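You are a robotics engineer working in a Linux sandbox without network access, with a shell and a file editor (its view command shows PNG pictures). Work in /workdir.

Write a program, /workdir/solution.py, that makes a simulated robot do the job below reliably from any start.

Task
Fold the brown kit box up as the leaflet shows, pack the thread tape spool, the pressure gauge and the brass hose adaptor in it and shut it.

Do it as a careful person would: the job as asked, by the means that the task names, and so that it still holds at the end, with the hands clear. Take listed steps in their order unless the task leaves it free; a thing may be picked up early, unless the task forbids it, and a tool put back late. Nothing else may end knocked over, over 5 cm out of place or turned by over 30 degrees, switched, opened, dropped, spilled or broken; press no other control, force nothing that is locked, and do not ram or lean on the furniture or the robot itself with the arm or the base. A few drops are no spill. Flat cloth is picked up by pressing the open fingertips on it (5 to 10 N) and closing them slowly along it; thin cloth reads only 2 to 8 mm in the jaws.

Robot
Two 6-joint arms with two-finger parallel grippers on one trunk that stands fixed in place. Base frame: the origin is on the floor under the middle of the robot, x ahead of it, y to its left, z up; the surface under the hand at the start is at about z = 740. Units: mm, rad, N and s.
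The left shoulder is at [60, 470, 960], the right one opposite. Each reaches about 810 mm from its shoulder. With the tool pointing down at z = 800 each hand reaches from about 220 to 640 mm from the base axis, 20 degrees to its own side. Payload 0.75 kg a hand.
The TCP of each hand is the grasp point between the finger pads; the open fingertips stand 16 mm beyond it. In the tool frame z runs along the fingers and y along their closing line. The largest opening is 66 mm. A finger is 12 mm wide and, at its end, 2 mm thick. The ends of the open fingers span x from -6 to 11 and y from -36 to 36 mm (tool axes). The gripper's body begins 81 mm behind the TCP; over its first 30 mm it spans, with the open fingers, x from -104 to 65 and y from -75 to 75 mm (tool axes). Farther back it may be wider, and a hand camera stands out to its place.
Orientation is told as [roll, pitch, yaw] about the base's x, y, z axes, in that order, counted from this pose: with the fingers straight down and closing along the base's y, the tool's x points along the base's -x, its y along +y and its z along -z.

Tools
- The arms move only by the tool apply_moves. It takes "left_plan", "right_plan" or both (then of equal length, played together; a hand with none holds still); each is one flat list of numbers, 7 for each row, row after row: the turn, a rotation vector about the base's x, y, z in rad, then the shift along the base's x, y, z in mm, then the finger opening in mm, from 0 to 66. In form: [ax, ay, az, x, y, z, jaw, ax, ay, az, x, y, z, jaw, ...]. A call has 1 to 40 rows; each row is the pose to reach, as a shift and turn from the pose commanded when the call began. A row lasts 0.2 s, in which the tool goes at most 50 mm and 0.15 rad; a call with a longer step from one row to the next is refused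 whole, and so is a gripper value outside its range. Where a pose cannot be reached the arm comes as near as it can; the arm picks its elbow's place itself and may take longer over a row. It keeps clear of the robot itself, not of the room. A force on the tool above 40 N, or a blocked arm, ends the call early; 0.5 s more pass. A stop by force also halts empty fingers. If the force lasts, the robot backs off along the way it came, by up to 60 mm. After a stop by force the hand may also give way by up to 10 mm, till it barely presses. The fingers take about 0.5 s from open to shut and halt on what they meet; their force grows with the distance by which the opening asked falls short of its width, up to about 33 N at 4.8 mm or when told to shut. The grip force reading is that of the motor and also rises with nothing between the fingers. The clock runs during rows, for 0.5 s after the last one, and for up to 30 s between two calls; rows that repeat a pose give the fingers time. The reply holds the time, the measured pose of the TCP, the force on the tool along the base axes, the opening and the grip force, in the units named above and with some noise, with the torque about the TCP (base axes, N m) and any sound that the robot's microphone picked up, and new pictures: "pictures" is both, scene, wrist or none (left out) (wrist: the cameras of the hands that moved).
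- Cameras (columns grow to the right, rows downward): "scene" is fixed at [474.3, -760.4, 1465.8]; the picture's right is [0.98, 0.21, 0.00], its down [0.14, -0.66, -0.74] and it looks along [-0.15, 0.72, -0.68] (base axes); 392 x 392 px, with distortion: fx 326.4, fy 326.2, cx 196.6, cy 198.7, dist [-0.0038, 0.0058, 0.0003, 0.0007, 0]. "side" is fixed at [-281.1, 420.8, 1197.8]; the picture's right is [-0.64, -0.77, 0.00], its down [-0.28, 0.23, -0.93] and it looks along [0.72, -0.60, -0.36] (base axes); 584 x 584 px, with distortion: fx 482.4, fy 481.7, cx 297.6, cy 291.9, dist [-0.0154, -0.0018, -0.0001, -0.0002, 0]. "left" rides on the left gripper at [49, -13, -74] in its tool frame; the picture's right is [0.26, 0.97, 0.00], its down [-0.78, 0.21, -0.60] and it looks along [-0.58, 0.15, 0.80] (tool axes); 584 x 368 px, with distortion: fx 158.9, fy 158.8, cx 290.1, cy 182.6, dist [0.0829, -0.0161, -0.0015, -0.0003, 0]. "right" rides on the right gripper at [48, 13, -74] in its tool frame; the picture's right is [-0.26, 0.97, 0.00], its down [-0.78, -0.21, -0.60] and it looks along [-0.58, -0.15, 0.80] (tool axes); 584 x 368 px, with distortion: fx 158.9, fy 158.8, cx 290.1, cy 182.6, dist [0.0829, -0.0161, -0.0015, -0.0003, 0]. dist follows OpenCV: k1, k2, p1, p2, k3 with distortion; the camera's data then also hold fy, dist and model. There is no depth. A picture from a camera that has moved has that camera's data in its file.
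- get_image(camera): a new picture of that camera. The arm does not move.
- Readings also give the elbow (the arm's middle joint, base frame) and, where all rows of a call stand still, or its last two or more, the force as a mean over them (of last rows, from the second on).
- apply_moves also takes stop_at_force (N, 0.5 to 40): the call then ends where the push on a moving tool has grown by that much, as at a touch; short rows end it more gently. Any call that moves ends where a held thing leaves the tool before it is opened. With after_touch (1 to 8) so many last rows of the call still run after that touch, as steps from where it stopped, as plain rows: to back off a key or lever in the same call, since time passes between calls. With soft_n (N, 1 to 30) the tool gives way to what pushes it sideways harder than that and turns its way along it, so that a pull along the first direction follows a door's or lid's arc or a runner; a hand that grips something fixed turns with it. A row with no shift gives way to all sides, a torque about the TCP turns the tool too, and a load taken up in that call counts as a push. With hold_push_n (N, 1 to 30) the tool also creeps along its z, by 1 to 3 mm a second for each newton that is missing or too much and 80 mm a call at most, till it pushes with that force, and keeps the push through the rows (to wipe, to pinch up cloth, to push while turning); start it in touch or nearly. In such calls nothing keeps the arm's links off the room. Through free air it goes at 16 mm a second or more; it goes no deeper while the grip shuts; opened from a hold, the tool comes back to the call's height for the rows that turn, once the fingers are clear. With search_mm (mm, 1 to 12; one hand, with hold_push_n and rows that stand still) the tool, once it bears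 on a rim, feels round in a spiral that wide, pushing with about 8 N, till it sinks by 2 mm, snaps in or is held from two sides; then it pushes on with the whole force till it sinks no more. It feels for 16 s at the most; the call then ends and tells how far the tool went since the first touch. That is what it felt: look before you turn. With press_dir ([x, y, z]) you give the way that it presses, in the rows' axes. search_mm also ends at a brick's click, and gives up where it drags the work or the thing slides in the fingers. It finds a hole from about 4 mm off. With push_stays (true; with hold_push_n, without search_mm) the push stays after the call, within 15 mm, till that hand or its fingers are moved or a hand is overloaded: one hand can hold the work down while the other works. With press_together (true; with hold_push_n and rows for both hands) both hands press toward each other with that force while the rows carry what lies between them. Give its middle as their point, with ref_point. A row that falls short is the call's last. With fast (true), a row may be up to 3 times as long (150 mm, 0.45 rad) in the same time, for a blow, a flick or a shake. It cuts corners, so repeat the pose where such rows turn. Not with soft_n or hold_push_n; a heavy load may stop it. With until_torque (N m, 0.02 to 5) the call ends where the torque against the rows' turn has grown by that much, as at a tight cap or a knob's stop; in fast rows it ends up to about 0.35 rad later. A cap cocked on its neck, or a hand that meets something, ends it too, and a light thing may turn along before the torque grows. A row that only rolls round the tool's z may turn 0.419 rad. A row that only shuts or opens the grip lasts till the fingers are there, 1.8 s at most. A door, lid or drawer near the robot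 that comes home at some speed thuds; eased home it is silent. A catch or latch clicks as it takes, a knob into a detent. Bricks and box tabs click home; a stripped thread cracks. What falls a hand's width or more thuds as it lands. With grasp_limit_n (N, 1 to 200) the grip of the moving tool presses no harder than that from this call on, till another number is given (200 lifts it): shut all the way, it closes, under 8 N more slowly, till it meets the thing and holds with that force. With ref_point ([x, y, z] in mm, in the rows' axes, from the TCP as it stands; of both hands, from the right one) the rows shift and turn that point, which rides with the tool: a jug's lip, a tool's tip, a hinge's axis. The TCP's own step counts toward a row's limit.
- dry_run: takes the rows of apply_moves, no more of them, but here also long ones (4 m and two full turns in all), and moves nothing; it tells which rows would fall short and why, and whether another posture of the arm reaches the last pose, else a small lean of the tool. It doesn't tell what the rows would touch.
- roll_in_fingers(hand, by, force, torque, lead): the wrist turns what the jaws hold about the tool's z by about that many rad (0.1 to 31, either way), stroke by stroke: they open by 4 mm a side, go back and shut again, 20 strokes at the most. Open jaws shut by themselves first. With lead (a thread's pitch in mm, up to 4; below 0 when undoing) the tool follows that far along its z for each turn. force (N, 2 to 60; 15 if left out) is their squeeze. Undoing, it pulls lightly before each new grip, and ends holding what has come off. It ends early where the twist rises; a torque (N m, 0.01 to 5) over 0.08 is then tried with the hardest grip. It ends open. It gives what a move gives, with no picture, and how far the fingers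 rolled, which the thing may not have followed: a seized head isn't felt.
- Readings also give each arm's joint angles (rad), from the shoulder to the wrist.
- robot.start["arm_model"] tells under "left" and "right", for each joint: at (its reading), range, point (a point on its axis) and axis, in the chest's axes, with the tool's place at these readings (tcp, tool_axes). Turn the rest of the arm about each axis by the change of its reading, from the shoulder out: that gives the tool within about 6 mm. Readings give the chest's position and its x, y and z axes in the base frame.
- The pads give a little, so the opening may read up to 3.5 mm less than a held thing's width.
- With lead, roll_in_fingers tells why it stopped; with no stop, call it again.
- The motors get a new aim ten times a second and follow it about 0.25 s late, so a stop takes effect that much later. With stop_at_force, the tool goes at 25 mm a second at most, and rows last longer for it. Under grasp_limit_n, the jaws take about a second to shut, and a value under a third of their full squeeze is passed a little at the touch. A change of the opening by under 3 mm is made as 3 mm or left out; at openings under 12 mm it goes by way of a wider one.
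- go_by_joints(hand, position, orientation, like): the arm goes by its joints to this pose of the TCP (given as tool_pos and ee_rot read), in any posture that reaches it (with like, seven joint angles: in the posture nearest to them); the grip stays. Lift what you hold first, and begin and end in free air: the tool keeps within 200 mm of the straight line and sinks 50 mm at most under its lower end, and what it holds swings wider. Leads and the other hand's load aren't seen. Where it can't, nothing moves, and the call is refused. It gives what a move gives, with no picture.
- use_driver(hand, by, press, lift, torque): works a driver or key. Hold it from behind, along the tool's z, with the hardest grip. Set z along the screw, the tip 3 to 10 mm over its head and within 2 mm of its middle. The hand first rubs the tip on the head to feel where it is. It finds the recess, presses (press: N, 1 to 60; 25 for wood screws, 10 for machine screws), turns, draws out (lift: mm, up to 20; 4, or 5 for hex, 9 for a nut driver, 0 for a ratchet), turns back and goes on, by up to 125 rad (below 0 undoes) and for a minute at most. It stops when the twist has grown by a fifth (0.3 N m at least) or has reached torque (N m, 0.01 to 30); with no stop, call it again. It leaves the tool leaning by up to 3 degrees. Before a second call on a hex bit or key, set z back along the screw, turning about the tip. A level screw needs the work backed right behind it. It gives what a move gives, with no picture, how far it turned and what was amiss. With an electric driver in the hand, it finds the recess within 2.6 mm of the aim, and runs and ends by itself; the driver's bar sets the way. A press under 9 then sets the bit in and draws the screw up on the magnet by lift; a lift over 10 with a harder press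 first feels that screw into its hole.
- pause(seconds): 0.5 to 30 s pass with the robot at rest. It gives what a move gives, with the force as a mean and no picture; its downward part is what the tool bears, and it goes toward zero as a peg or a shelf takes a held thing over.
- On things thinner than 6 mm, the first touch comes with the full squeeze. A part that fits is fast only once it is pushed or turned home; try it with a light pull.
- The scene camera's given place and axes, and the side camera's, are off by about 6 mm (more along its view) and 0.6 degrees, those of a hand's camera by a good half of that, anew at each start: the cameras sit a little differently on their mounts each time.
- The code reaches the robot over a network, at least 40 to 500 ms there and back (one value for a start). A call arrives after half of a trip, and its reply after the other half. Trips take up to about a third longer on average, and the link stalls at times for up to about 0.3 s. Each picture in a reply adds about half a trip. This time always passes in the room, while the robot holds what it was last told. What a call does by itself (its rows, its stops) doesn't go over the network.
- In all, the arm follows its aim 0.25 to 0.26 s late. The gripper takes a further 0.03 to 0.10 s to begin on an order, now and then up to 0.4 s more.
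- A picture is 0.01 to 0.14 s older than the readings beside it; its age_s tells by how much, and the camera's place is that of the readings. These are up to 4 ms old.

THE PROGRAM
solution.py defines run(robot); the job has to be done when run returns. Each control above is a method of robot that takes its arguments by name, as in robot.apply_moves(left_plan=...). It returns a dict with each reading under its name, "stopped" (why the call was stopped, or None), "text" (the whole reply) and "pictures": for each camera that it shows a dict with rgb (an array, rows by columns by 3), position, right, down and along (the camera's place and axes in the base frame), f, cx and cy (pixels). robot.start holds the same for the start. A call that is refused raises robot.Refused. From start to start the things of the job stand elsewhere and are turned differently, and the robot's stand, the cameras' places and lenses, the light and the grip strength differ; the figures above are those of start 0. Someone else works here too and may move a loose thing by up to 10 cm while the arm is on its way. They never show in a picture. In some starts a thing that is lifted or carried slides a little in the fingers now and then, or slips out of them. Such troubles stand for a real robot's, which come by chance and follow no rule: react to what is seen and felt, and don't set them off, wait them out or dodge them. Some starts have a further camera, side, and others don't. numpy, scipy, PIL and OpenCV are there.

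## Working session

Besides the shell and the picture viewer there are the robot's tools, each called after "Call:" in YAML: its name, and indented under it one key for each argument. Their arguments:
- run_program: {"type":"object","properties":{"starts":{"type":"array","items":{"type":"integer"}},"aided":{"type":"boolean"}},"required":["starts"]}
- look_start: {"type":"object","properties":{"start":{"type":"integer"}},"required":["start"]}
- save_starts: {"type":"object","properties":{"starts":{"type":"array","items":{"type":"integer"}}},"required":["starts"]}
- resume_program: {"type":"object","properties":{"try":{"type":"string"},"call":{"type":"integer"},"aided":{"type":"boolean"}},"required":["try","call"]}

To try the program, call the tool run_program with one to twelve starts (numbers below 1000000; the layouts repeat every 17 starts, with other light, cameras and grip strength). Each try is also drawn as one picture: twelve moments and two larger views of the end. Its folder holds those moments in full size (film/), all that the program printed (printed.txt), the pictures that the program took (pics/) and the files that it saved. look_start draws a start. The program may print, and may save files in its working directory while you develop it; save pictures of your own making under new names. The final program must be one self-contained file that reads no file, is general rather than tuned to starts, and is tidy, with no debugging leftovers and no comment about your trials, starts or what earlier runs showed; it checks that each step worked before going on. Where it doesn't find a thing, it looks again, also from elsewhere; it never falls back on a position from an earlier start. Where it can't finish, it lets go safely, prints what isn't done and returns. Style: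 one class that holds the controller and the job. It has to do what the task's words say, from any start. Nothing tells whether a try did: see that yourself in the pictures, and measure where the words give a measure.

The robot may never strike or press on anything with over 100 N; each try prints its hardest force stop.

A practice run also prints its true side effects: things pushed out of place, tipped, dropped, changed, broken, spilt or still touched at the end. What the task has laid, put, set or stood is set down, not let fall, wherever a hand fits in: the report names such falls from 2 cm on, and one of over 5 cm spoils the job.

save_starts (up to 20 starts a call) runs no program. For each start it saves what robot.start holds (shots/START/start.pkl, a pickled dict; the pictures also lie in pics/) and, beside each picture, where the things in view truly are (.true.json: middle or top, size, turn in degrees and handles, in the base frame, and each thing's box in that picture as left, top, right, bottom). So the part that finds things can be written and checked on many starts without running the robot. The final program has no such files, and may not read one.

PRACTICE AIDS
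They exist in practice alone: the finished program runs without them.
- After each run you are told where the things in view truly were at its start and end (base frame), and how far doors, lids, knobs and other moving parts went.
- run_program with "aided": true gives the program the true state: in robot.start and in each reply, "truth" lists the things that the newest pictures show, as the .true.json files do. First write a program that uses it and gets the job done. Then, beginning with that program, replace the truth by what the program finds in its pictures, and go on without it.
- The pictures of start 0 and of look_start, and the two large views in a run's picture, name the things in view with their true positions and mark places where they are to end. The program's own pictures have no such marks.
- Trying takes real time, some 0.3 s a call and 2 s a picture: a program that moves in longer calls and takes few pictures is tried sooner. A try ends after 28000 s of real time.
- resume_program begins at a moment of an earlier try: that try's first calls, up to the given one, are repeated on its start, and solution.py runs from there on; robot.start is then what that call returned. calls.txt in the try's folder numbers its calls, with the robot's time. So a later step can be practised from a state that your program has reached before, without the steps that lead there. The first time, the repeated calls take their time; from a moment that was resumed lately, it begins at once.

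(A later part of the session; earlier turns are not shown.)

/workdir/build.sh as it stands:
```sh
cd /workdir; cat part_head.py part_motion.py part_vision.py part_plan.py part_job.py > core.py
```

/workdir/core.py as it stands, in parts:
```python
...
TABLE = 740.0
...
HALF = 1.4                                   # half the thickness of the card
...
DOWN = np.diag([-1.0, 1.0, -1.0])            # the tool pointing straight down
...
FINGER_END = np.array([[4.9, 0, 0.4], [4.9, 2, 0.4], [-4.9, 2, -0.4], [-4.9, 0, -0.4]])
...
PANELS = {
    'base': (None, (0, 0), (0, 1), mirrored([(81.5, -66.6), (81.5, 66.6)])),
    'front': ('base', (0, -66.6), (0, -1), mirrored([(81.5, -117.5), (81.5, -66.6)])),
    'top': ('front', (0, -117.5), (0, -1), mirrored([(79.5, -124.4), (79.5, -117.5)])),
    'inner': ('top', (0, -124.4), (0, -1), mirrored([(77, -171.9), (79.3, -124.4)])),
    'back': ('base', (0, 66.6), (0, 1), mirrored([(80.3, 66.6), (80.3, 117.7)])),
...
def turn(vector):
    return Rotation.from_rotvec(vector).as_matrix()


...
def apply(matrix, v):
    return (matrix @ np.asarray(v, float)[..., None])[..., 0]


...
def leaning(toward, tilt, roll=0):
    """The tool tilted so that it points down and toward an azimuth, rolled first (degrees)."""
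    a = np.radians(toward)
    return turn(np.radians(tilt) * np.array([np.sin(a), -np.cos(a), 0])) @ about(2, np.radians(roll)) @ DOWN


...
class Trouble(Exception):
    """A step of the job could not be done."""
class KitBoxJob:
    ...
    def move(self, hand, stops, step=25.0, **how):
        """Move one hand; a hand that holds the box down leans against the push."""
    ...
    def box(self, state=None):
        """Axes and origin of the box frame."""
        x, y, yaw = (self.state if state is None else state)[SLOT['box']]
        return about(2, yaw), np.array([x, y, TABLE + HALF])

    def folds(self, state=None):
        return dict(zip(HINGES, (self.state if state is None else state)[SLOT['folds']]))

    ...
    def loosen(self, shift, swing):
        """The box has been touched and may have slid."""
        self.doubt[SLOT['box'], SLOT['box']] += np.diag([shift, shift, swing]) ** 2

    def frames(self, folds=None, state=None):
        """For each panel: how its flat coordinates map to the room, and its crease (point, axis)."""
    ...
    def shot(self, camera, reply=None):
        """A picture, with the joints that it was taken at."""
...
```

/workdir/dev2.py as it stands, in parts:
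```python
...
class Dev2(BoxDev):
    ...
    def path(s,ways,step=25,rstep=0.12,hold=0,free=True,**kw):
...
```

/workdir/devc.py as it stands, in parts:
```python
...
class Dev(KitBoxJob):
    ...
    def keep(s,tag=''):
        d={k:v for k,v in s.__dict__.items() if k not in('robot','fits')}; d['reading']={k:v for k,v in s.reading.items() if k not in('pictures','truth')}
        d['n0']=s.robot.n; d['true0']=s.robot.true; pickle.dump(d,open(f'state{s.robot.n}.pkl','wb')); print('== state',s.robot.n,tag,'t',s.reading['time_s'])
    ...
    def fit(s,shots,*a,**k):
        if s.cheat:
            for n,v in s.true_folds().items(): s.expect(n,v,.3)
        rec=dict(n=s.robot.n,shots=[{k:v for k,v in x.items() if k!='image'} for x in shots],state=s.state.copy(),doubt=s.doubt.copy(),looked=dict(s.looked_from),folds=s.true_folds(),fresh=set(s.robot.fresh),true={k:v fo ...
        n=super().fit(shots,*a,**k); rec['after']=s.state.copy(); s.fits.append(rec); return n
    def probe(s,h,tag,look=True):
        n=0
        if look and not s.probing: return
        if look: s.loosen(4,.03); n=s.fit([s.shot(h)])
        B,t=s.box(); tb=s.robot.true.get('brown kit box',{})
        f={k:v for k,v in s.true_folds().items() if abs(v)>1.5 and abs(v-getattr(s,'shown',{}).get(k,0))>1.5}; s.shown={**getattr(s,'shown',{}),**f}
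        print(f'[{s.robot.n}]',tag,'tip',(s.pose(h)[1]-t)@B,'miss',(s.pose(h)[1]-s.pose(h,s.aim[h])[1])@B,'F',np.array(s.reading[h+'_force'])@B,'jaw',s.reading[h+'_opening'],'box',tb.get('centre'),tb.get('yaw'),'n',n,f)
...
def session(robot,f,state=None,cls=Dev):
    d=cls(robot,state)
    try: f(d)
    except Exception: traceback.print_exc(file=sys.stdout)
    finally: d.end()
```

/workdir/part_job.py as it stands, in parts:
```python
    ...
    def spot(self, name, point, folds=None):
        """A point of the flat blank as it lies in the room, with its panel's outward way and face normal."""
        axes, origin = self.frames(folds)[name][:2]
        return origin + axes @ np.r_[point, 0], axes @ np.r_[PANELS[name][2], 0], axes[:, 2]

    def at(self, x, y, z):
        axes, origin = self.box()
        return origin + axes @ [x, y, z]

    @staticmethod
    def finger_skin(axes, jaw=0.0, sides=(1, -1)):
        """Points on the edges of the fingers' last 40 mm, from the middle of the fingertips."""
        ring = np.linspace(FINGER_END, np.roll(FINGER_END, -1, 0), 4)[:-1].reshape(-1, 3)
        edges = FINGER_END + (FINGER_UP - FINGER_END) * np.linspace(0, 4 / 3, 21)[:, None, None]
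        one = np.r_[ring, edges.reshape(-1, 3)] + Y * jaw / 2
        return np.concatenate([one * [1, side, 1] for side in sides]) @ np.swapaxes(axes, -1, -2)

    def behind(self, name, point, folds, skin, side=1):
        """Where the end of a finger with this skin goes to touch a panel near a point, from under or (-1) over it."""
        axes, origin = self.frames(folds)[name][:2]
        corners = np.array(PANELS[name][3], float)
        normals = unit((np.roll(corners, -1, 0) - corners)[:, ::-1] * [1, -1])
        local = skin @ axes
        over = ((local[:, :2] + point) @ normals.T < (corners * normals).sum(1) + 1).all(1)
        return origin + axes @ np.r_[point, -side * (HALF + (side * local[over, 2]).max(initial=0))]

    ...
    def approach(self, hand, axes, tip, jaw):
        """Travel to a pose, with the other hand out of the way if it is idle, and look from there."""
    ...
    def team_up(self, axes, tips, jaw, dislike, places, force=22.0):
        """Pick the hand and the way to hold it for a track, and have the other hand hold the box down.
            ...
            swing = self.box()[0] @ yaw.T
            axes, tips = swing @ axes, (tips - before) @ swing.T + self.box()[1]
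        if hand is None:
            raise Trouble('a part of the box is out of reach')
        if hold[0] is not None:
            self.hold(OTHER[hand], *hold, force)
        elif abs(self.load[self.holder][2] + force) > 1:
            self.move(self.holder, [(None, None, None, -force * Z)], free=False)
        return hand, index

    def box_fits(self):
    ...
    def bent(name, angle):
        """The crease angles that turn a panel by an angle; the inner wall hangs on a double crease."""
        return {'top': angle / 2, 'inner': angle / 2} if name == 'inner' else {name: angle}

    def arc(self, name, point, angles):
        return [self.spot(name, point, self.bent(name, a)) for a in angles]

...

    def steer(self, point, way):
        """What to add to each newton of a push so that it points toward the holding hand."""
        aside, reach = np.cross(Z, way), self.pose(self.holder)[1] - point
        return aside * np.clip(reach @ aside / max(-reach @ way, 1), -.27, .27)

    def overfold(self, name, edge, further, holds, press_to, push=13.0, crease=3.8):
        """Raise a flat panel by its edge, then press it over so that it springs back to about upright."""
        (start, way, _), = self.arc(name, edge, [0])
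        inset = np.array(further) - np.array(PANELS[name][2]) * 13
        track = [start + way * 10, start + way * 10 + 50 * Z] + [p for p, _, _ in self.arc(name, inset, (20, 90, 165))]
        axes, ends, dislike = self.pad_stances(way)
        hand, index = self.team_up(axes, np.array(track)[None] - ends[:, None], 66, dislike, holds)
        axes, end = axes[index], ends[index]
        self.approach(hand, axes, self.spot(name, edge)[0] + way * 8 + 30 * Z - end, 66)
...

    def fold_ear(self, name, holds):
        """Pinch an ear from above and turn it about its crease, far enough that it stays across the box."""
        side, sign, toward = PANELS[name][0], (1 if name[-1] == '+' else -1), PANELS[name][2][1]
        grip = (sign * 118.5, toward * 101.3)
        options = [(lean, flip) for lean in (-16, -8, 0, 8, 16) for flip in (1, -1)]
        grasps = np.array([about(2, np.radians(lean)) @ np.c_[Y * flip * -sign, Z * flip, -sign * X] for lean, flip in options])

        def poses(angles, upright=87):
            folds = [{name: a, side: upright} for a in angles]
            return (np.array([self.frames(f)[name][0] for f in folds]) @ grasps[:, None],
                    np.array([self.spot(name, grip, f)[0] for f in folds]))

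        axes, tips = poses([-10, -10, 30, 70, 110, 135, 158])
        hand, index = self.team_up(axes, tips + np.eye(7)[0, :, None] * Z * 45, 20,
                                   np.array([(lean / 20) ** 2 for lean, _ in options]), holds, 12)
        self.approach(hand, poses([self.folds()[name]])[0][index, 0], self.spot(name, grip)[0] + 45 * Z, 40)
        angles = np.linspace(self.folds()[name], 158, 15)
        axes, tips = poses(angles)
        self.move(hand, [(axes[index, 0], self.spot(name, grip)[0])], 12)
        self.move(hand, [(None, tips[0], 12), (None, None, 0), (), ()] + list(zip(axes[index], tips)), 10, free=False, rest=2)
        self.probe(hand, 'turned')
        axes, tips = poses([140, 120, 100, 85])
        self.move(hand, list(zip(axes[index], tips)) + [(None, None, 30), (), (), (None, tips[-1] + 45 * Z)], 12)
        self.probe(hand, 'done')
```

```bash
cd /workdir; cat $(ls -d runs/* | tail -1)/out.txt; cp $(ls -d runs/* | tail -1)/film.png v/a.png
```

```text
[55] team inf None None None
[55] slide [-99. -99.   0.]
[63] slid tip [-28.8  12.8   1.6] miss [ 6.5  1.6 -0.9] F [0.3 8.4 9. ] jaw 0.0 box [338.0, -24.0, 741.0] 19.0 n 0 {}
[65] slid tip [-37.9   7.8   2.1] miss [ 7.5  1.7 -1. ] F [ 0.2  8.7 11.2] jaw 0.0 box [322.0, -36.0, 741.0] 18.0 n 0 {}
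[67] slid tip [-38.8   6.6   2.2] miss [ 9.4  1.9 -1. ] F [ 0.5 10.5 11.7] jaw 0.0 box [316.0, -41.0, 741.0] 18.0 n 0 {}
[67] team 0.52 right 4 (np.float64(40.0), np.float64(150.0))
[76] turned tip [ 66.4 -24.6  36.6] miss [-1.6  3.1 -0.1] F [-9.  -5.4 -1.9] jaw 2.0 box [316.0, -43.0, 745.0] 18.0 n 31 {'side+': 86.0, 'front ear+': 156.6}
[78] done tip [ 49.  -69.2  84. ] miss [ 1.1 -1.7 -0.5] F [-0.2  0.6 -4.2] jaw 30.0 box [316.0, -43.0, 742.0] 18.0 n 61 {'side+': 76.9, 'front ear+': 83.0}
== state 78  t 207.1
[78] team 0.81 left 5 (np.float64(40.0), np.float64(-150.0))
[87] turned tip [67.1 26.6 39.5] miss [-2.3 -1.4  1.2] F [-3.4  9.8 -1. ] jaw 2.0 box [315.0, -44.0, 744.0] 18.0 n 21 {'front': -3.9, 'inner': 2.2, 'side+': 86.9, 'back ear+': 156.7}
[89] done tip [47.5 67.3 83.8] miss [-0.5  0.2  0.4] F [-0.6  0.3 -4.9] jaw 30.0 box [315.0, -44.0, 742.0] 18.0 n 79 {'front': -1.7, 'side+': 77.3, 'back ear+': 83.0}
== state 89  t 236.4
[89] team inf None None None
[89] slide [70.  0.  0.]
[96] slid tip [-0.8 17.   0.7] miss [-3.1  1.4 -1.7] F [-2.1  2.9  8.9] jaw 0.0 box [376.0, -45.0, 741.0] 21.0 n 0 {}
[98] slid tip [-0.2 17.2  0.7] miss [-2.2  1.5 -1.5] F [-1.5  1.1  8.7] jaw 0.0 box [383.0, -44.0, 741.0] 21.0 n 0 {}
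[98] team 1.23 right 7 (np.float64(40.0), np.float64(200.0))
[108] turned tip [-68.3  29.2  36.4] miss [ 1.2 -0.8 -0.9] F [ 5.4  3.  -4.8] jaw 2.0 box [381.0, -44.0, 743.0] 21.0 n 55 {'side-': 86.8, 'back ear-': 157.3}
[110] done tip [-45.2  65.2  83.9] miss [-0.   0.1  0. ] F [ 0.8 -0.7 -3.1] jaw 30.0 box [381.0, -44.0, 742.0] 21.0 n 180 {'side-': 79.7, 'back ear-': 84.0}
== state 110  t 284.0
```

View /workdir/v/a.png

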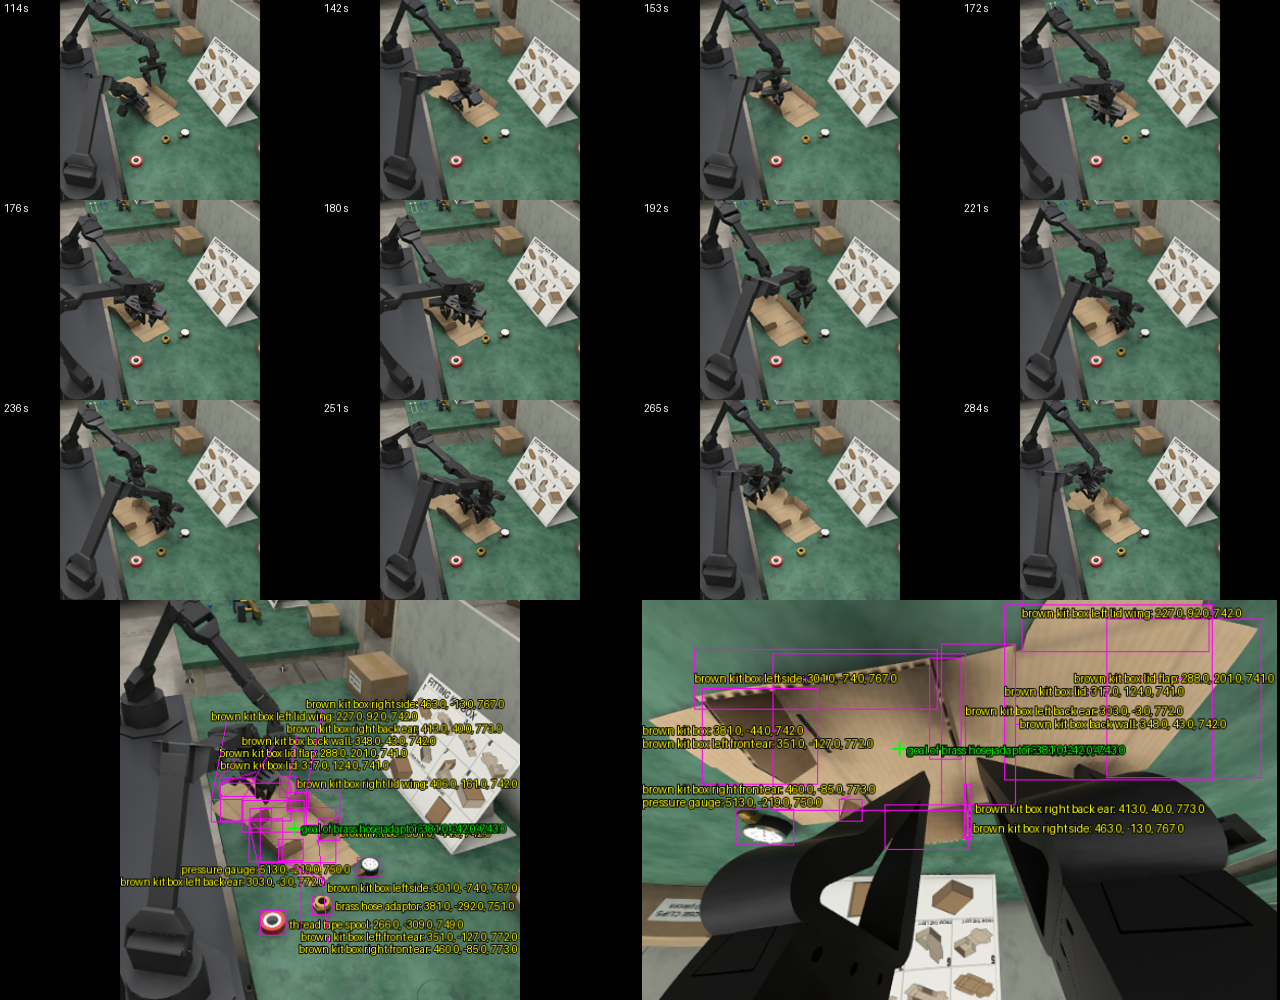

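```bash
cd /workdir
python - <<'E'
s=open('part_job.py').read()
a=s.index('    def overfold'); b=s.index('    def fold_ear')
s=s[:a]+'''    def lift_stops(self, name, edge, end, push, crease):
        """Put the pad on the table beside a flat panel, push at its edge and raise it by friction."""
        (start, way, _), = self.arc(name, edge, [0])
        aside, outside = self.steer(start, way), start + way * 6 - Z * HALF - end
        stops = [(None, outside, None, -4 * Z), (None, outside - way * 6, None, -3 * Z),
                 (None, None, None, push * (aside - way) - 3 * Z), ()]
        for angle, (point, out, face) in zip(range(5, 56, 5), self.arc(name, edge, range(5, 56, 5))):
            stops.append((None, point - face * HALF - end, None, push * (aside - out) + face * crease * min(1, angle / 10)))
        return stops

    def push_stops(self, name, edge, axes, end, first, last, crease):
        """With the pad under a panel's raised edge, swing the panel from one angle to another."""
        angles = np.linspace(first, last, int((last - first) / 11) + 2)
        aside, stops = self.steer(*self.spot(name, edge, self.bent(name, 0))[:2]), []
        for angle, (point, out, face) in zip(angles, self.arc(name, edge, angles)):
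            under = axes[:, 2] if axes[:, 2] @ face < 0 else -out
            tip = point - face * HALF + under * np.clip((point[2] - TABLE - 4) * .8, 0, 13)
            strut = 7 * max(0, 80 - angle) / 60
            stops.append((None, tip - end, None, (aside - out) * strut + face * crease * (1 + angle / 300)))
        return [stops[0][:2]] + stops

    def overfold(self, name, edge, further, holds, press_to, crease, leans=(7, 14, 22)):
        """Raise a flat panel by its edge, then press it over so that it springs back to about upright."""
        (start, way, _), = self.arc(name, edge, [0])
        inset = np.array(further) - np.array(PANELS[name][2]) * 13
        track = [start + way * 10, start + way * 10 + 50 * Z] + [p for p, _, _ in self.arc(name, inset, (20, 90, press_to))]
        axes, ends, dislike = self.pad_stances(way, leans)
        hand, axes, index = self.team_up(axes, np.array(track)[None] - ends[:, None], 66, dislike, holds)
        way = self.spot(name, edge)[1] * [1, 1, 0]
        end = self.pad_end(axes, way)
        self.approach(hand, axes, self.spot(name, edge)[0] + way * 8 + 30 * Z - end, 66)
        stops = self.lift_stops(name, edge, end, 13, crease)
        self.move(hand, [(None, stops[0][1] + 7 * Z)])
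        self.move(hand, stops, 4, free=False)
        self.probe(hand, 'lifted')
        (low, way, _), = self.arc(name, further, [0])
        self.move(hand, [(None, stops[-1][1] + way * 8 + 8 * Z, None, np.zeros(3)), (None, low + way * 8 + 30 * Z - end),
                         (None, low + way * 8 + 5 * Z - end)], 10, pictures='wrist')
        self.loosen(4, .03)
        self.fit([self.shot(hand, self.reading)])
        self.probe(hand, 'rest', False)
        rest = self.folds()[name] + (self.folds()['top'] if name == 'inner' else 0)
        if rest < 8:
            raise Trouble(f'the {name} did not come up')
        self.move(hand, self.push_stops(name, further, axes, end, rest, press_to, crease), 7, free=False, rest=2)
        self.probe(hand, 'pressed')
        stops = [(None, p - face * 6 - end, None, np.zeros(3)) for p, _, face in self.arc(name, inset, (135, 110, 85, 70))]
        self.move(hand, stops + [(None, stops[-1][1] + 40 * Z)], 12)
        self.probe(hand, 'done')

    def roll_front(self, holds):
        """Raise the front wall with one finger, roll the inner wall over the ears with the other and pinch it home."""
        edge, way = (0, -117.5), -self.box()[0][:, 1]
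        axes, ends, dislike = self.pad_stances(way, (36,))
        track = [self.at(0, -130, 0), self.at(0, -130, 60), self.at(0, -68, 38)]
        hand, axes, _ = self.team_up(axes, np.array(track)[None] - ends[:, None], 66, dislike, holds)
        along, way = self.box()[0][:, 0], -self.box()[0][:, 1]
        end = self.pad_end(axes, way)
        self.approach(hand, axes, self.at(0, -132, 60) - end, 66)
        outside = self.at(0, -130, -HALF) - end
        self.move(hand, [(None, outside + 9 * Z)])
        self.move(hand, [(None, outside, None, -3 * Z)] + self.push_stops('front', edge, axes, end, 0, 90, 4.3)[1:], 5, free=False)
        self.probe(hand, 'front up')
        stops = []
        for angle, height in ((65, 38), (90, 38), (105, 35), (120, 32), (135, 28), (150, 25), (165, 22), (180, 21)):
            point, _, face = self.spot('inner', (0, -154.4), {'front': 90, **self.bent('inner', angle)})
            inner, outer = point - face * HALF, self.at(0, -68, height)
            lean = np.arctan2((inner - outer)[2], (outer - inner) @ way)
            stops.append((turn(along * (lean - np.radians(36))) @ axes, (inner + outer) / 2,
                          np.linalg.norm(inner - outer), -6 * way - Z * (4 if angle > 90 else 0)))
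        self.move(hand, stops[:2], 5, free=False)
        self.probe(hand, '90')
        self.move(hand, stops[2:5], 4, free=False)
        self.probe(hand, '135')
        self.move(hand, stops[5:], 4, free=False, rest=2)
        self.probe(hand, '180')
        self.move(hand, [(None, None, 0)], free=False, rest=3)
        self.probe(hand, 'shut')
        self.move(hand, [(None, None, 40, np.zeros(3)), (), ()], free=False, rest=2)
        self.probe(hand, 'open')

'''+s[b:]
a=s.index('    @staticmethod\n    def pad_stances'); b=s.index('    def steer')
s=s[:a]+'''    @staticmethod
    def pad_end(axes, way):
        """From the middle of the open fingertips to the lower corner of the pad that lies toward a way."""
        corners = (FINGER_END[[0, 3]] + Y * 33 * np.sign(axes[:, 1] @ way)) @ axes.T
        return corners[corners[:, 2].argmin()]

    def pad_stances(self, way, leans):
        """Ways to push against a direction with one pad of the open jaws: axes, the pad's end, dislike."""
        toward = np.degrees(np.arctan2(-way[1], -way[0]))
        options = [(lean, aside, roll) for lean in leans for aside in range(-36, 37, 9) for roll in (90, 270)]
        axes = np.array([leaning(toward, lean) @ DOWN @ turn(way * np.radians(aside)) @ leaning(0, 0, toward + roll)
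                         for lean, aside, roll in options])
        return (axes, np.array([self.pad_end(a, way) for a in axes]),
                np.array([(lean / 30) ** 2 + (aside / 30) ** 2 for lean, aside, _ in options]))

'''+s[b:]
s=s.replace("        return hand, index\n","        return hand, axes[index], index\n")
s=s.replace("hand, index = self.team_up(axes, tips + np.eye","hand, _, index = self.team_up(axes, tips + np.eye")
open('part_job.py','w').write(s)
E
sh build.sh
cat > solution.py <<'E'
import sys; sys.path.insert(0,'/workdir')
from devc import *
def job(d):
    H=[(x,y,(x/40)**2+((y-30)/40)**2) for x in (-25,0,25) for y in (0,15,30,45)]
    d.overfold('inner',(0,-171.9),(0,-171.9),H,160,4.2,(30,)); d.keep()
    d.roll_front(H); d.keep()
def run(robot): session(robot,job,'/workdir/runs/021_start2/state110.pkl')
E
python -c "import devc"
```

```text
(no output)
```

Call:
resume_program:
  try: "021_start2"
  call: 110
  aided: true

```text
start 2: the program ran to its end; ended at 312 s after 11 calls; force stops 0; side effects: kit box is still touched; picture: runs/022_start2/film.png
truly, at the start (base frame, mm): brown kit box middle [425.0, 62.0, 741.0], turned 22.0 degrees; thread tape spool middle [266.0, -309.0, 749.0], turned 54.0 degrees; brown kit box inside top [425.0, 64.0, 743.0], turned 22.0 degrees; pressure gauge middle [513.0, -219.0, 750.0], turned -68.0 degrees; brass hose adaptor middle [422.0, -228.0, 751.0], turned -55.0 degrees; brown kit box left back ear middle [291.0, 106.0, 741.0], turned to 0.0 degrees (shut 90.0, open 0.0); brown kit box left side middle [326.0, 21.0, 741.0], turned to -0.0 degrees (shut 90.0, open 0.0); brown kit box left lid wing middle [267.0, 194.0, 741.0], turned to 0.0 degrees (shut 90.0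, open 0.0); brown kit box back wall middle [390.0, 148.0, 741.0], turned to -0.0 degrees (shut 90.0, open 0.0); brown kit box left front ear middle [362.0, -64.0, 741.0], turned to -0.0 degrees (shut 90.0, open 0.0); brown kit box lid middle [357.0, 228.0, 741.0], turned to -0.0 degrees (shut 90.0, open 0.0); brown kit box front wall middle [460.0, -23.0, 741.0], turned to -0.0 degrees (shut 90.0, open 0.0); brown kit box inner wall middle [482.0, -76.0, 741.0], turned to -0.0 degrees (shut 90.0, open 0.0); brown kit box wall top middle [471.0, -50.0, 741.0], turned to -0.0 degrees (shut 90.0, open 0.0); brown kit box lid flap middle [326.0, 304.0, 741.0], turned to 0.0 degrees (shut 90.0, open 0.0); brown kit box right back ear middle [489.0, 188.0, 741.0], turned to 0.0 degrees (shut 90.0, open 0.0)
truly, at the end (base frame, mm): brown kit box middle [381.0, -43.0, 741.0], turned 21.0 degrees; thread tape spool middle [266.0, -309.0, 749.0], turned 54.0 degrees; brown kit box inside top [380.0, -42.0, 743.0], turned 21.0 degrees; pressure gauge middle [513.0, -219.0, 750.0], turned -68.0 degrees; brass hose adaptor middle [381.0, -292.0, 751.0], turned -47.0 degrees; brown kit box back wall middle [348.0, 43.0, 741.0], turned to 0.1 degrees (shut 90.0, open 0.0); brown kit box right back ear middle [412.0, 41.0, 773.0], turned to 82.6 degrees (shut 90.0, open 0.0); brown kit box left back ear middle [303.0, -2.0, 772.0], turned to 83.9 degrees (shut 90.0, open 0.0); brown kit box inner wall middle [433.0, -182.0, 756.0], turned to 0.6 degrees (shut 90.0, open 0.0); brown kit box wall top middle [423.0, -156.0, 751.0], turned to 0.4 degrees (shut 90.0, open 0.0); brown kit box right side middle [462.0, -12.0, 766.0], turned to 76.8 degrees (shut 90.0, open 0.0); brown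 kit box left side middle [300.0, -74.0, 767.0], turned to 79.7 degrees (shut 90.0, open 0.0); brown kit box front wall middle [413.0, -129.0, 746.0], turned to 9.7 degrees (shut 90.0, open 0.0); brown kit box right front ear middle [460.0, -85.0, 773.0], turned to 82.4 degrees (shut 90.0, open 0.0); brown kit box left front ear middle [351.0, -126.0, 772.0], turned to 82.9 degrees (shut 90.0, open 0.0); brown kit box lid middle [317.0, 124.0, 742.0], turned to 0.1 degrees (shut 90.0, open 0.0)
truly, parts that move: brown kit box left back ear turns from 90 (shut) to 0 (open) degrees: 0 at the start, -19.1 to 157.3 on the way, 83.9 at the end; brown kit box left side turns from 90 (shut) to 0 (open) degrees: -0 at the start, -0 to 88 on the way, 79.7 at the end; brown kit box left lid wing turns from 90 (shut) to 0 (open) degrees: 0 at the start, 0 to 0 on the way, 0 at the end; brown kit box back wall turns from 90 (shut) to 0 (open) degrees: -0 at the start, -4.1 to 0.5 on the way, 0.1 at the end; brown kit box left front ear turns from 90 (shut) to 0 (open) degrees: -0 at the start, -0 to 84 on the way, 82.9 at the end; brown kit box lid turns from 90 (shut) to 0 (open) degrees: -0 at the start, -0.1 to 3.9 on the way, 0.1 at the end; brown kit box front wall turns from 90 (shut) to 0 (open) degrees: -0 at the start, -3.9 to 30.2 on the way, 9.7 at the end; brown kit box inner wall turns from 90 (shut) to 0 (open) degrees: -0 at the start, -0 to 7.5 on the way, 0.6 at the end
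```

```bash
cd /workdir; cat $(ls -d runs/* | tail -1)/out.txt
```

```text
[110] team 2.44 right 9 (np.float64(0.0), np.float64(30.0))
[120] lifted tip [ -7.6 -98.   50. ] miss [-11.8  24.2  -7.6] F [ 2.6 -1.4 -5.9] jaw 66.0 box [380.0, -43.0, 741.0] 21.0 n 76 {'front': 30.2, 'top': 8.5, 'inner': 7.5}
[121] rest tip [   4.  -139.2   79.1] miss [-0.8 -1.9 -0.2] F [0.9 1.2 3.4] jaw 66.0 box [381.0, -43.0, 741.0] 21.0 n 0 {'front': 9.7}
Traceback (most recent call last):
  File "/workdir/devc.py", line 55, in session
    try: f(d)
         ~^^^
  File "solution.py", line 5, in job
    d.overfold('inner',(0,-171.9),(0,-171.9),H,160,4.2,(30,)); d.keep()
    ~~~~~~~~~~^^^^^^^^^^^^^^^^^^^^^^^^^^^^^^^^^^^^^^^^^^^^^^^
  File "/workdir/core.py", line 858, in overfold
    raise Trouble(f'the {name} did not come up')
core.Trouble: the inner did not come up
```

```bash
cd /workdir; python - <<'E'
s=open('part_job.py').read()
a=s.index('    def push_stops'); b=s.index('    def roll_front')
s=s[:a]+'''    def heel(self, name, angle):
        """The turn by which the hand leans back as it presses a panel over."""
        return turn(self.frames()[name][3] * -np.radians(np.clip((angle - 85) * .35, 0, 24)))

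    def push_stops(self, name, edge, axes, end, first, last, crease):
        """With the pad under a panel's raised edge, swing the panel from one angle to another."""
        angles = np.linspace(first, last, int((last - first) / 11) + 2)
        aside, stops = self.steer(*self.spot(name, edge, self.bent(name, 0))[:2]), []
        for angle, (point, out, face) in zip(angles, self.arc(name, edge, angles)):
            under = axes[:, 2] if axes[:, 2] @ face < 0 else -out
            tip = point - face * HALF + under * np.clip((point[2] - TABLE - 4) * .8, 0, 13)
            strut = np.interp(angle, (55, 120), (11, 0)) if name == 'inner' else np.interp(angle, (20, 80), (7, 0))
            heel = self.heel(name, angle)
            stops.append((heel @ axes, tip - heel @ end, None, (aside - out) * strut + face * crease * (1 + angle / 300)))
        return [stops[0][:2]] + stops

    def overfold(self, name, edge, further, holds, press_to, crease):
        """Raise a flat panel by its edge, then press it over so that it springs back to about upright."""
        (start, way, _), = self.arc(name, edge, [0])
        inset = np.array(further) - np.array(PANELS[name][2]) * 13
        track = [start + way * 10, start + way * 10 + 50 * Z] + [p for p, _, _ in self.arc(name, inset, (20, 90, 120, press_to))]
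        heels = np.array([self.heel(name, a) for a in (0, 0, 20, 90, 120, press_to)])
        axes, ends, dislike = self.pad_stances(way, (7, 13))
        hand, axes, index = self.team_up(heels @ axes[:, None], track - apply(heels, ends[:, None]), 66, dislike, holds)
        axes, way = axes[0], self.spot(name, edge)[1] * [1, 1, 0]
        end = self.pad_end(axes, way)
        self.approach(hand, axes, self.spot(name, edge)[0] + way * 8 + 30 * Z - end, 66)
        stops = self.lift_stops(name, edge, end, 13, crease)
        self.move(hand, [(None, stops[0][1] + 7 * Z)])
        self.move(hand, stops, 4, free=False)
        self.probe(hand, 'lifted')
        low = self.spot(name, further)[0] * [1, 1, 0] + (TABLE + HALF) * Z
        low += way * (self.at(*further, 0) - low) @ way * way if False else 0
        low = self.at(*further, 0)
        self.move(hand, [(None, stops[-1][1] + way * 8 + 8 * Z, None, np.zeros(3)), (None, low + way * 8 + 30 * Z - end),
                         (None, low + way * 8 + 5 * Z - end)], 10, pictures='wrist')
        self.loosen(4, .03)
        self.fit([self.shot(hand, self.reading)])
        self.probe(hand, 'rest', False)
        rest = self.folds()[name] + (self.folds()['top'] if name == 'inner' else 0)
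        if rest < 8:
            raise Trouble(f'the {name} did not come up')
        self.move(hand, self.push_stops(name, further, axes, end, rest, press_to, crease), 7, free=False, rest=2)
        self.probe(hand, 'pressed')
        stops = []
        for angle, (point, _, face) in zip((135, 110, 85, 65), self.arc(name, inset, (135, 110, 85, 65))):
            heel = self.heel(name, angle)
            stops.append((heel @ axes, point - face * 6 - heel @ end, None, np.zeros(3)))
        self.move(hand, stops + [(None, stops[-1][1] + 40 * Z)], 12)
        self.probe(hand, 'done')

'''.replace("""        low = self.spot(name, further)[0] * [1, 1, 0] + (TABLE + HALF) * Z
        low += way * (self.at(*further, 0) - low) @ way * way if False else 0
""","")+s[b:]
s=s.replace("""            heel = self.heel(name, angle)
            stops.append((heel @ axes, tip""","""            heel = self.heel(name, angle * (name != 'front'))
            stops.append((heel @ axes, tip""")
open('part_job.py','w').write(s)
E
sh build.sh
sed -i 's/160,4.2,(30,))/160,4.2)/' solution.py
python -c "import devc"
```

```text
(no output)
```

Call:
resume_program:
  try: "021_start2"
  call: 110
  aided: true

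```text
start 2: the program ran to its end; ended at 360 s after 35 calls; force stops 0; side effects: kit box is still touched; picture: runs/023_start2/film.png
truly, at the start (base frame, mm): brown kit box middle [425.0, 62.0, 741.0], turned 22.0 degrees; thread tape spool middle [266.0, -309.0, 749.0], turned 54.0 degrees; brown kit box inside top [425.0, 64.0, 743.0], turned 22.0 degrees; pressure gauge middle [513.0, -219.0, 750.0], turned -68.0 degrees; brass hose adaptor middle [422.0, -228.0, 751.0], turned -55.0 degrees; brown kit box left back ear middle [291.0, 106.0, 741.0], turned to 0.0 degrees (shut 90.0, open 0.0); brown kit box left side middle [326.0, 21.0, 741.0], turned to -0.0 degrees (shut 90.0, open 0.0); brown kit box left lid wing middle [267.0, 194.0, 741.0], turned to 0.0 degrees (shut 90.0, open 0.0); brown kit box back wall middle [390.0, 148.0, 741.0], turned to -0.0 degrees (shut 90.0, open 0.0); brown kit box left front ear middle [362.0, -64.0, 741.0], turned to -0.0 degrees (shut 90.0, open 0.0); brown kit box lid middle [357.0, 228.0, 741.0], turned to -0.0 degrees (shut 90.0, open 0.0); brown kit box front wall middle [460.0, -23.0, 741.0], turned to -0.0 degrees (shut 90.0, open 0.0); brown kit box inner wall middle [482.0, -76.0, 741.0], turned to -0.0 degrees (shut 90.0, open 0.0); brown kit box wall top middle [471.0, -50.0, 741.0], turned to -0.0 degrees (shut 90.0, open 0.0); brown kit box lid flap middle [326.0, 304.0, 741.0], turned to 0.0 degrees (shut 90.0, open 0.0); brown kit box right back ear middle [489.0, 188.0, 741.0], turned to 0.0 degrees (shut 90.0, open 0.0)
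truly, at the end (base frame, mm): brown kit box middle [382.0, -43.0, 741.0], turned 22.0 degrees; thread tape spool middle [266.0, -309.0, 749.0], turned 54.0 degrees; brown kit box inside top [381.0, -42.0, 743.0], turned 22.0 degrees; pressure gauge middle [513.0, -219.0, 750.0], turned -68.0 degrees; brass hose adaptor middle [381.0, -292.0, 751.0], turned -47.0 degrees; brown kit box back wall middle [348.0, 42.0, 741.0], turned to 0.3 degrees (shut 90.0, open 0.0); brown kit box right back ear middle [413.0, 41.0, 773.0], turned to 82.6 degrees (shut 90.0, open 0.0); brown kit box right front ear middle [462.0, -83.0, 773.0], turned to 82.9 degrees (shut 90.0, open 0.0); brown kit box front wall middle [416.0, -128.0, 747.0], turned to 12.1 degrees (shut 90.0, open 0.0); brown kit box left back ear middle [303.0, -4.0, 772.0], turned to 83.9 degrees (shut 90.0, open 0.0); brown kit box left front ear middle [353.0, -126.0, 772.0], turned to 83.9 degrees (shut 90.0, open 0.0); brown kit box wall top middle [426.0, -154.0, 754.0], turned to 8.7 degrees (shut 90.0, open 0.0); brown kit box right side middle [463.0, -11.0, 766.0], turned to 76.2 degrees (shut 90.0, open 0.0); brown kit box inner wall middle [436.0, -179.0, 765.0], turned to 3.5 degrees (shut 90.0, open 0.0); brown kit box left side middle [302.0, -75.0, 767.0], turned to 78.8 degrees (shut 90.0, open 0.0); brown kit box lid middle [315.0, 123.0, 742.0], turned to -0.2 degrees (shut 90.0, open 0.0)
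truly, parts that move: brown kit box left back ear turns from 90 (shut) to 0 (open) degrees: 0 at the start, 0 to 84 on the way, 83.9 at the end; brown kit box left side turns from 90 (shut) to 0 (open) degrees: -0 at the start, -0 to 79.7 on the way, 78.8 at the end; brown kit box left lid wing turns from 90 (shut) to 0 (open) degrees: 0 at the start, 0 to 0 on the way, 0 at the end; brown kit box back wall turns from 90 (shut) to 0 (open) degrees: -0 at the start, -0.8 to 0.3 on the way, 0.3 at the end; brown kit box left front ear turns from 90 (shut) to 0 (open) degrees: -0 at the start, -0 to 84 on the way, 83.9 at the end; brown kit box lid turns from 90 (shut) to 0 (open) degrees: -0 at the start, -0.3 to 0.6 on the way, -0.2 at the end; brown kit box front wall turns from 90 (shut) to 0 (open) degrees: -0 at the start, -0 to 38 on the way, 12.1 at the end; brown kit box inner wall turns from 90 (shut) to 0 (open) degrees: -0 at the start, -0 to 17.7 on the way, 3.5 at the end
```

```bash
cd /workdir; cat $(ls -d runs/* | tail -1)/out.txt
```

```text
[110] team 1.43 right 9 (np.float64(0.0), np.float64(30.0))
[120] lifted tip [ -7.8 -98.3  39.2] miss [-9.  21.6 -6.4] F [ 0.5 -3.8 -4. ] jaw 66.0 box [381.0, -41.0, 741.0] 22.0 n 63 {'front': 15.0, 'top': 35.4, 'inner': 17.7}
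[121] rest tip [   6.6 -145.8    8.9] miss [-0.5 -0.5 -0.7] F [2.3 0.8 2.1] jaw 66.0 box [381.0, -41.0, 741.0] 22.0 n 0 {'front': 2.9, 'top': 15.1, 'inner': 5.4}
[123] pressed tip [  0.8 -66.6  29.5] miss [-3.9 -6.1 -9.5] F [ 1.5 -1.9  2.1] jaw 66.0 box [381.0, -42.0, 741.0] 22.0 n 50 {'front': 38.0}
[125] done tip [  5.8 -76.4 117.5] miss [ 0.8 -2.1 -0.1] F [-0.7 -0.5 -4.6] jaw 66.0 box [381.0, -42.0, 741.0] 22.0 n 75 {'front': 30.6}
== state 125  t 322.1
[125] team 3.33 right 7 (np.float64(0.0), np.float64(45.0))
[135] front up tip [ -8.3 -24.8  60.5] miss [-4.5 16.9  3.9] F [-7.  -2.8  0.8] jaw 66.0 box [382.0, -43.0, 741.0] 22.0 n 90 {'front': 12.1, 'top': 8.7, 'inner': 3.5}
[137] 90 tip [ -4.5 -29.8  53.4] miss [-4.1 19.9  5.6] F [-2.3 -1.5 -2.4] jaw 42.6 box [382.0, -43.0, 741.0] 22.0 n 74 {}
[139] 135 tip [ -4.8 -37.8  36. ] miss [-4.6 15.5  5.4] F [-11.9  -7.6   7.2] jaw 29.6 box [382.0, -43.0, 741.0] 22.0 n 41 {}
[141] 180 tip [  5.7 -48.   43.2] miss [ 7.6 14.  21.7] F [ -9.9 -10.   19.1] jaw 9.2 box [382.0, -43.0, 741.0] 22.0 n 49 {}
[143] shut tip [  5.9 -47.8  43.2] miss [ 7.8 13.9 21.8] F [ -8.7 -10.3  18.6] jaw 0.0 box [382.0, -43.0, 741.0] 22.0 n 48 {}
[145] open tip [  7.4 -49.6  43.6] miss [ 8.8 13.  22.2] F [-6.4 -1.5 15.7] jaw 40.0 box [382.0, -43.0, 741.0] 22.0 n 48 {}
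== state 145  t 359.6
```

```bash
cd /workdir
python - <<'E'
s=open('part_job.py').read()
s=s.replace("strut = np.interp(angle, (55, 120), (11, 0)) if name == 'inner' else np.interp(angle, (20, 80), (7, 0))","strut = np.interp(angle, (20, 80), (7, 0))")
s=s.replace("""    def pad_end(axes, way):""","""    def pad_end(axes, way, jaw=66):""").replace("Y * 33 * np.sign(axes[:, 1] @ way)","Y * jaw / 2 * np.sign(axes[:, 1] @ way)")
a=s.index('    def roll_front')
s=s[:a]+'''    def crease_inner(self, holds):
        """Raise the front strip, pinch the inner wall, bend it back over the front wall and press it down."""
        edge, grip, lean = (0, -171.9), (0, -156.9), 33

        def tilted(angle):
            return turn(self.box()[0][:, 0] * np.radians(angle - lean))

        def chain(front, rest):
            return {'front': front, 'top': rest * .55, 'inner': rest * .45}

        axes, ends, dislike = self.pad_stances(-self.box()[0][:, 1], (lean,))
        axes = np.array([tilted(a) for a in (lean, lean, lean, -10, 28)]) @ axes[:, None]
        track = np.array([self.at(0, -182, 0), self.at(0, -182, 50), self.at(0, -135, 62), self.at(0, -116, 36), self.at(0, -75, 25)])
        hand, axes, _ = self.team_up(axes, track - ends[:, None] * [[1], [1], [1], [0], [0]], 50, dislike, holds)
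        axes, way = axes[0], -self.box()[0][:, 1]
        end = self.pad_end(axes, way)
        self.approach(hand, axes, self.at(0, -180, 30) - end, 66)
        outside = self.at(0, -178, -HALF) - end
        stops = [(None, outside, None, -4 * Z), (None, outside - way * 6, None, -3 * Z), (None, None, None, -10 * way - 3 * Z), ()]
        for angle in range(4, 41, 4):
            point, out, face = self.spot('inner', edge, chain(angle, 0))
            stops.append((None, point - face * HALF - end, None, face * 2 - out * np.interp(angle, (8, 30), (10, 5))))
        self.move(hand, [(None, outside + 7 * Z)])
        self.move(hand, stops, 5, free=False)
        self.probe(hand, 'lifted')
        self.move(hand, [(None, stops[-1][1] + way * 12, None, np.zeros(3)), (None, self.at(0, -184, 35) - end),
                         (None, self.at(0, -184, 10) - end)], 10, pictures='wrist')
        self.loosen(4, .03)
        self.fit([self.shot(hand, self.reading)])
        self.probe(hand, 'rest', False)
        folds = self.folds()
        bend = folds['top'] + folds['inner'] + 8
        stops = []
        for angle in np.linspace(folds['front'], 90 - lean - bend, 6):
            point, out, face = self.spot('inner', edge, {'front': angle} if not stops else chain(angle, bend))
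            tip = point - face * HALF + axes[:, 2] * np.clip(point[2] - TABLE - 5, 0, 17)
            stops.append((None, tip - end, None, (face * 2.3 - out * 2) * bool(stops)))
        self.move(hand, stops, 6, free=False)
        self.probe(hand, 'under')
        stops = [(None, tip + face * HALF - self.pad_end(axes, way, 0), 0), (), ()]
        for share in np.linspace(0, 1, 7)[1:]:
            total, front = 90 - lean + share * (10 + lean), angle * max(0, 1 - share * 1.3)
            stops.append((tilted(90 - total) @ axes, self.spot('inner', grip, chain(front, total - front))[0], 0, -7 * share * Z))
        self.move(hand, stops, 6, free=False)
        self.probe(hand, 'pinched')
        stops = []
        for total, tilt in ((100, -10), (105, 0), (115, 10), (130, 20), (145, 28), (160, 28)):
            point, _, face = self.spot('inner', grip, chain(0, total))
            held = tilted(tilt) @ axes
            stops.append((held, point - face * HALF - self.pad_end(held, way, 32), 32, face * 6 - Z))
        self.move(hand, stops, 5, free=False, rest=2)
        self.probe(hand, 'pressed')
        stops = [(None, p - face * 6 - self.pad_end(held, way, 32), None, np.zeros(3))
                 for p, _, face in self.arc('inner', grip, (135, 110, 85))]
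        self.move(hand, stops + [(None, self.at(0, -135, 45), 66), (None, self.at(0, -135, 45) - held[:, 2] * 40)], 10)
        self.probe(hand, 'done')

'''+s[a:]
open('part_job.py','w').write(s)
E
sh build.sh
sed -i "s/d.overfold('inner.*d.keep()/d.crease_inner(H); d.keep()/" solution.py; cat solution.py
python -c "import devc"
```

```text
import sys; sys.path.insert(0,'/workdir')
from devc import *
def job(d):
    H=[(x,y,(x/40)**2+((y-30)/40)**2) for x in (-25,0,25) for y in (0,15,30,45)]
    d.crease_inner(H); d.keep()
    d.roll_front(H); d.keep()
def run(robot): session(robot,job,'/workdir/runs/021_start2/state110.pkl')
```

Call:
resume_program:
  try: "021_start2"
  call: 110
  aided: true

```text
start 2: the program ran to its end; ended at 370 s after 38 calls; force stops 0; side effects: none; picture: runs/024_start2/film.png
truly, at the start (base frame, mm): brown kit box middle [425.0, 62.0, 741.0], turned 22.0 degrees; thread tape spool middle [266.0, -309.0, 749.0], turned 54.0 degrees; brown kit box inside top [425.0, 64.0, 743.0], turned 22.0 degrees; pressure gauge middle [513.0, -219.0, 750.0], turned -68.0 degrees; brass hose adaptor middle [422.0, -228.0, 751.0], turned -55.0 degrees; brown kit box left back ear middle [291.0, 106.0, 741.0], turned to 0.0 degrees (shut 90.0, open 0.0); brown kit box left side middle [326.0, 21.0, 741.0], turned to -0.0 degrees (shut 90.0, open 0.0); brown kit box left lid wing middle [267.0, 194.0, 741.0], turned to 0.0 degrees (shut 90.0, open 0.0); brown kit box back wall middle [390.0, 148.0, 741.0], turned to -0.0 degrees (shut 90.0, open 0.0); brown kit box left front ear middle [362.0, -64.0, 741.0], turned to -0.0 degrees (shut 90.0, open 0.0); brown kit box lid middle [357.0, 228.0, 741.0], turned to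 -0.0 degrees (shut 90.0, open 0.0); brown kit box front wall middle [460.0, -23.0, 741.0], turned to -0.0 degrees (shut 90.0, open 0.0); brown kit box inner wall middle [482.0, -76.0, 741.0], turned to -0.0 degrees (shut 90.0, open 0.0); brown kit box wall top middle [471.0, -50.0, 741.0], turned to -0.0 degrees (shut 90.0, open 0.0); brown kit box lid flap middle [326.0, 304.0, 741.0], turned to 0.0 degrees (shut 90.0, open 0.0); brown kit box right back ear middle [489.0, 188.0, 741.0], turned to 0.0 degrees (shut 90.0, open 0.0)
truly, at the end (base frame, mm): brown kit box middle [354.0, 14.0, 741.0], turned 21.0 degrees; thread tape spool middle [266.0, -309.0, 749.0], turned 54.0 degrees; brown kit box inside top [353.0, 15.0, 743.0], turned 21.0 degrees; pressure gauge middle [513.0, -219.0, 750.0], turned -68.0 degrees; brass hose adaptor middle [381.0, -292.0, 751.0], turned -47.0 degrees; brown kit box inner wall middle [391.0, -86.0, 810.0], turned to 36.7 degrees (shut 90.0, open 0.0); brown kit box wall top middle [390.0, -82.0, 782.0], turned to 1.2 degrees (shut 90.0, open 0.0); brown kit box front wall middle [383.0, -64.0, 761.0], turned to 48.5 degrees (shut 90.0, open 0.0); brown kit box right front ear middle [434.0, -27.0, 774.0], turned to 82.6 degrees (shut 90.0, open 0.0); brown kit box right side middle [437.0, 45.0, 766.0], turned to 73.8 degrees (shut 90.0, open 0.0); brown kit box right back ear middle [387.0, 98.0, 774.0], turned to 82.3 degrees (shut 90.0, open 0.0); brown kit box left front ear middle [321.0, -69.0, 773.0], turned to 83.6 degrees (shut 90.0, open 0.0); brown kit box back wall middle [321.0, 100.0, 741.0], turned to -0.0 degrees (shut 90.0, open 0.0); brown kit box left side middle [271.0, -17.0, 766.0], turned to 75.7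 degrees (shut 90.0, open 0.0); brown kit box left back ear middle [274.0, 55.0, 773.0], turned to 83.5 degrees (shut 90.0, open 0.0); brown kit box lid middle [290.0, 182.0, 742.0], turned to 0.0 degrees (shut 90.0, open 0.0)
truly, parts that move: brown kit box left back ear turns from 90 (shut) to 0 (open) degrees: 0 at the start, 0 to 84 on the way, 83.5 at the end; brown kit box left side turns from 90 (shut) to 0 (open) degrees: -0 at the start, -0 to 79.7 on the way, 75.7 at the end; brown kit box left lid wing turns from 90 (shut) to 0 (open) degrees: 0 at the start, 0 to 0 on the way, 0 at the end; brown kit box back wall turns from 90 (shut) to 0 (open) degrees: -0 at the start, -0.8 to 0.4 on the way, -0 at the end; brown kit box left front ear turns from 90 (shut) to 0 (open) degrees: -0 at the start, -0 to 96.7 on the way, 83.6 at the end; brown kit box lid turns from 90 (shut) to 0 (open) degrees: -0 at the start, -0.4 to 0.6 on the way, 0 at the end; brown kit box front wall turns from 90 (shut) to 0 (open) degrees: -0 at the start, -0 to 91.7 on the way, 48.5 at the end; brown kit box inner wall turns from 90 (shut) to 0 (open) degrees: -0 at the start, -0 to 84 on the way, 36.7 at the end
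```

```bash
cd /workdir; cat $(ls -d runs/* | tail -1)/out.txt
```

```text
[110] team 3.09 right 9 (np.float64(0.0), np.float64(45.0))
[120] lifted tip [  -0.8 -109.6   82.2] miss [-4.2 10.9 -3. ] F [-1.8 -1.8 -5.2] jaw 66.0 box [380.0, -42.0, 741.0] 21.0 n 94 {'front': 36.7, 'top': 7.4, 'inner': 6.4}
[121] rest tip [   5.9 -155.6   27.2] miss [-1.3 -0.7 -1.1] F [2.1 0.6 1.5] jaw 66.0 box [380.0, -43.0, 741.0] 21.0 n 0 {'front': 12.4}
[123] under tip [  3.3 -95.   85.3] miss [-1.4  2.7 -1.5] F [ 0.5 -2.1 -6.2] jaw 66.0 box [380.0, -43.0, 741.0] 21.0 n 89 {'front': 46.3}
[125] pinched tip [  -0.4 -118.9   33.9] miss [-0.4 -3.1 -3.5] F [-6.8 -5.7  4.3] jaw 2.0 box [379.0, -44.0, 741.0] 20.0 n 22 {'front': 3.8, 'top': 11.5, 'inner': 84.0}
[127] pressed tip [  0.8 -76.5  18.7] miss [-4.2 -2.8 -8.4] F [-5.1 -3.6  2.8] jaw 33.0 box [379.0, -44.0, 741.0] 20.0 n 26 {'front': 44.0, 'top': 1.9, 'inner': 40.4}
[129] done tip [   7.9 -158.9   81. ] miss [ 0.5 -0.2  0.2] F [ 1.8  0.5 -3.2] jaw 65.8 box [379.0, -44.0, 741.0] 20.0 n 47 {'front': 33.8, 'inner': 38.6}
== state 129  t 334.8
[129] team 3.26 right 7 (np.float64(0.0), np.float64(45.0))
[138] front up tip [ -6.6 -40.4  52.8] miss [-2.9  1.5 -5. ] F [-3.3 -5.8 -0.3] jaw 66.0 box [379.0, -44.0, 741.0] 20.0 n 67 {'front': 91.7, 'side+': 75.0, 'front ear+': 95.3, 'side-': 77.8, 'front ear-': 96.7}
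   [139] stopped stopped in row 8 (right hand): the held thing left the tool; the commanded pose is now the measured one
[140] 90 tip [  1.8 -50.1  57.8] miss [0. 0. 0.] F [-2.4 -1.3  0.7] jaw 43.6 box [380.0, -44.0, 742.0] 21.0 n 39 {'top': -3.2, 'inner': 20.4, 'front ear+': 89.9, 'side-': 75.8, 'front ear-': 89.9}
[142] 135 tip [ -2.7 -32.1  45.4] miss [-1.3 20.1 14.4] F [-9.2 -6.4  5.8] jaw 29.6 box [356.0, 11.0, 742.0] 19.0 n 0 {'front': 49.5, 'inner': 27.2, 'front ear+': 82.8, 'front ear-': 83.8}
[144] 180 tip [  5.3 -41.1  47.7] miss [ 6.8 21.4 26.7] F [-9.2 -8.2 13.3] jaw 9.4 box [355.0, 16.0, 741.0] 19.0 n 2 {'inner': 29.1}
[146] shut tip [  6.1 -41.   47. ] miss [ 7.5 21.5 26. ] F [ 1.7 -3.4 12.3] jaw 2.0 box [354.0, 14.0, 742.0] 21.0 n 4 {'top': 2.9, 'inner': 36.6}
[148] open tip [  6.6 -41.2  46.5] miss [ 8.  21.3 25.4] F [0.2 2.7 9.8] jaw 39.8 box [354.0, 14.0, 741.0] 21.0 n 0 {}
== state 148  t 369.5
```

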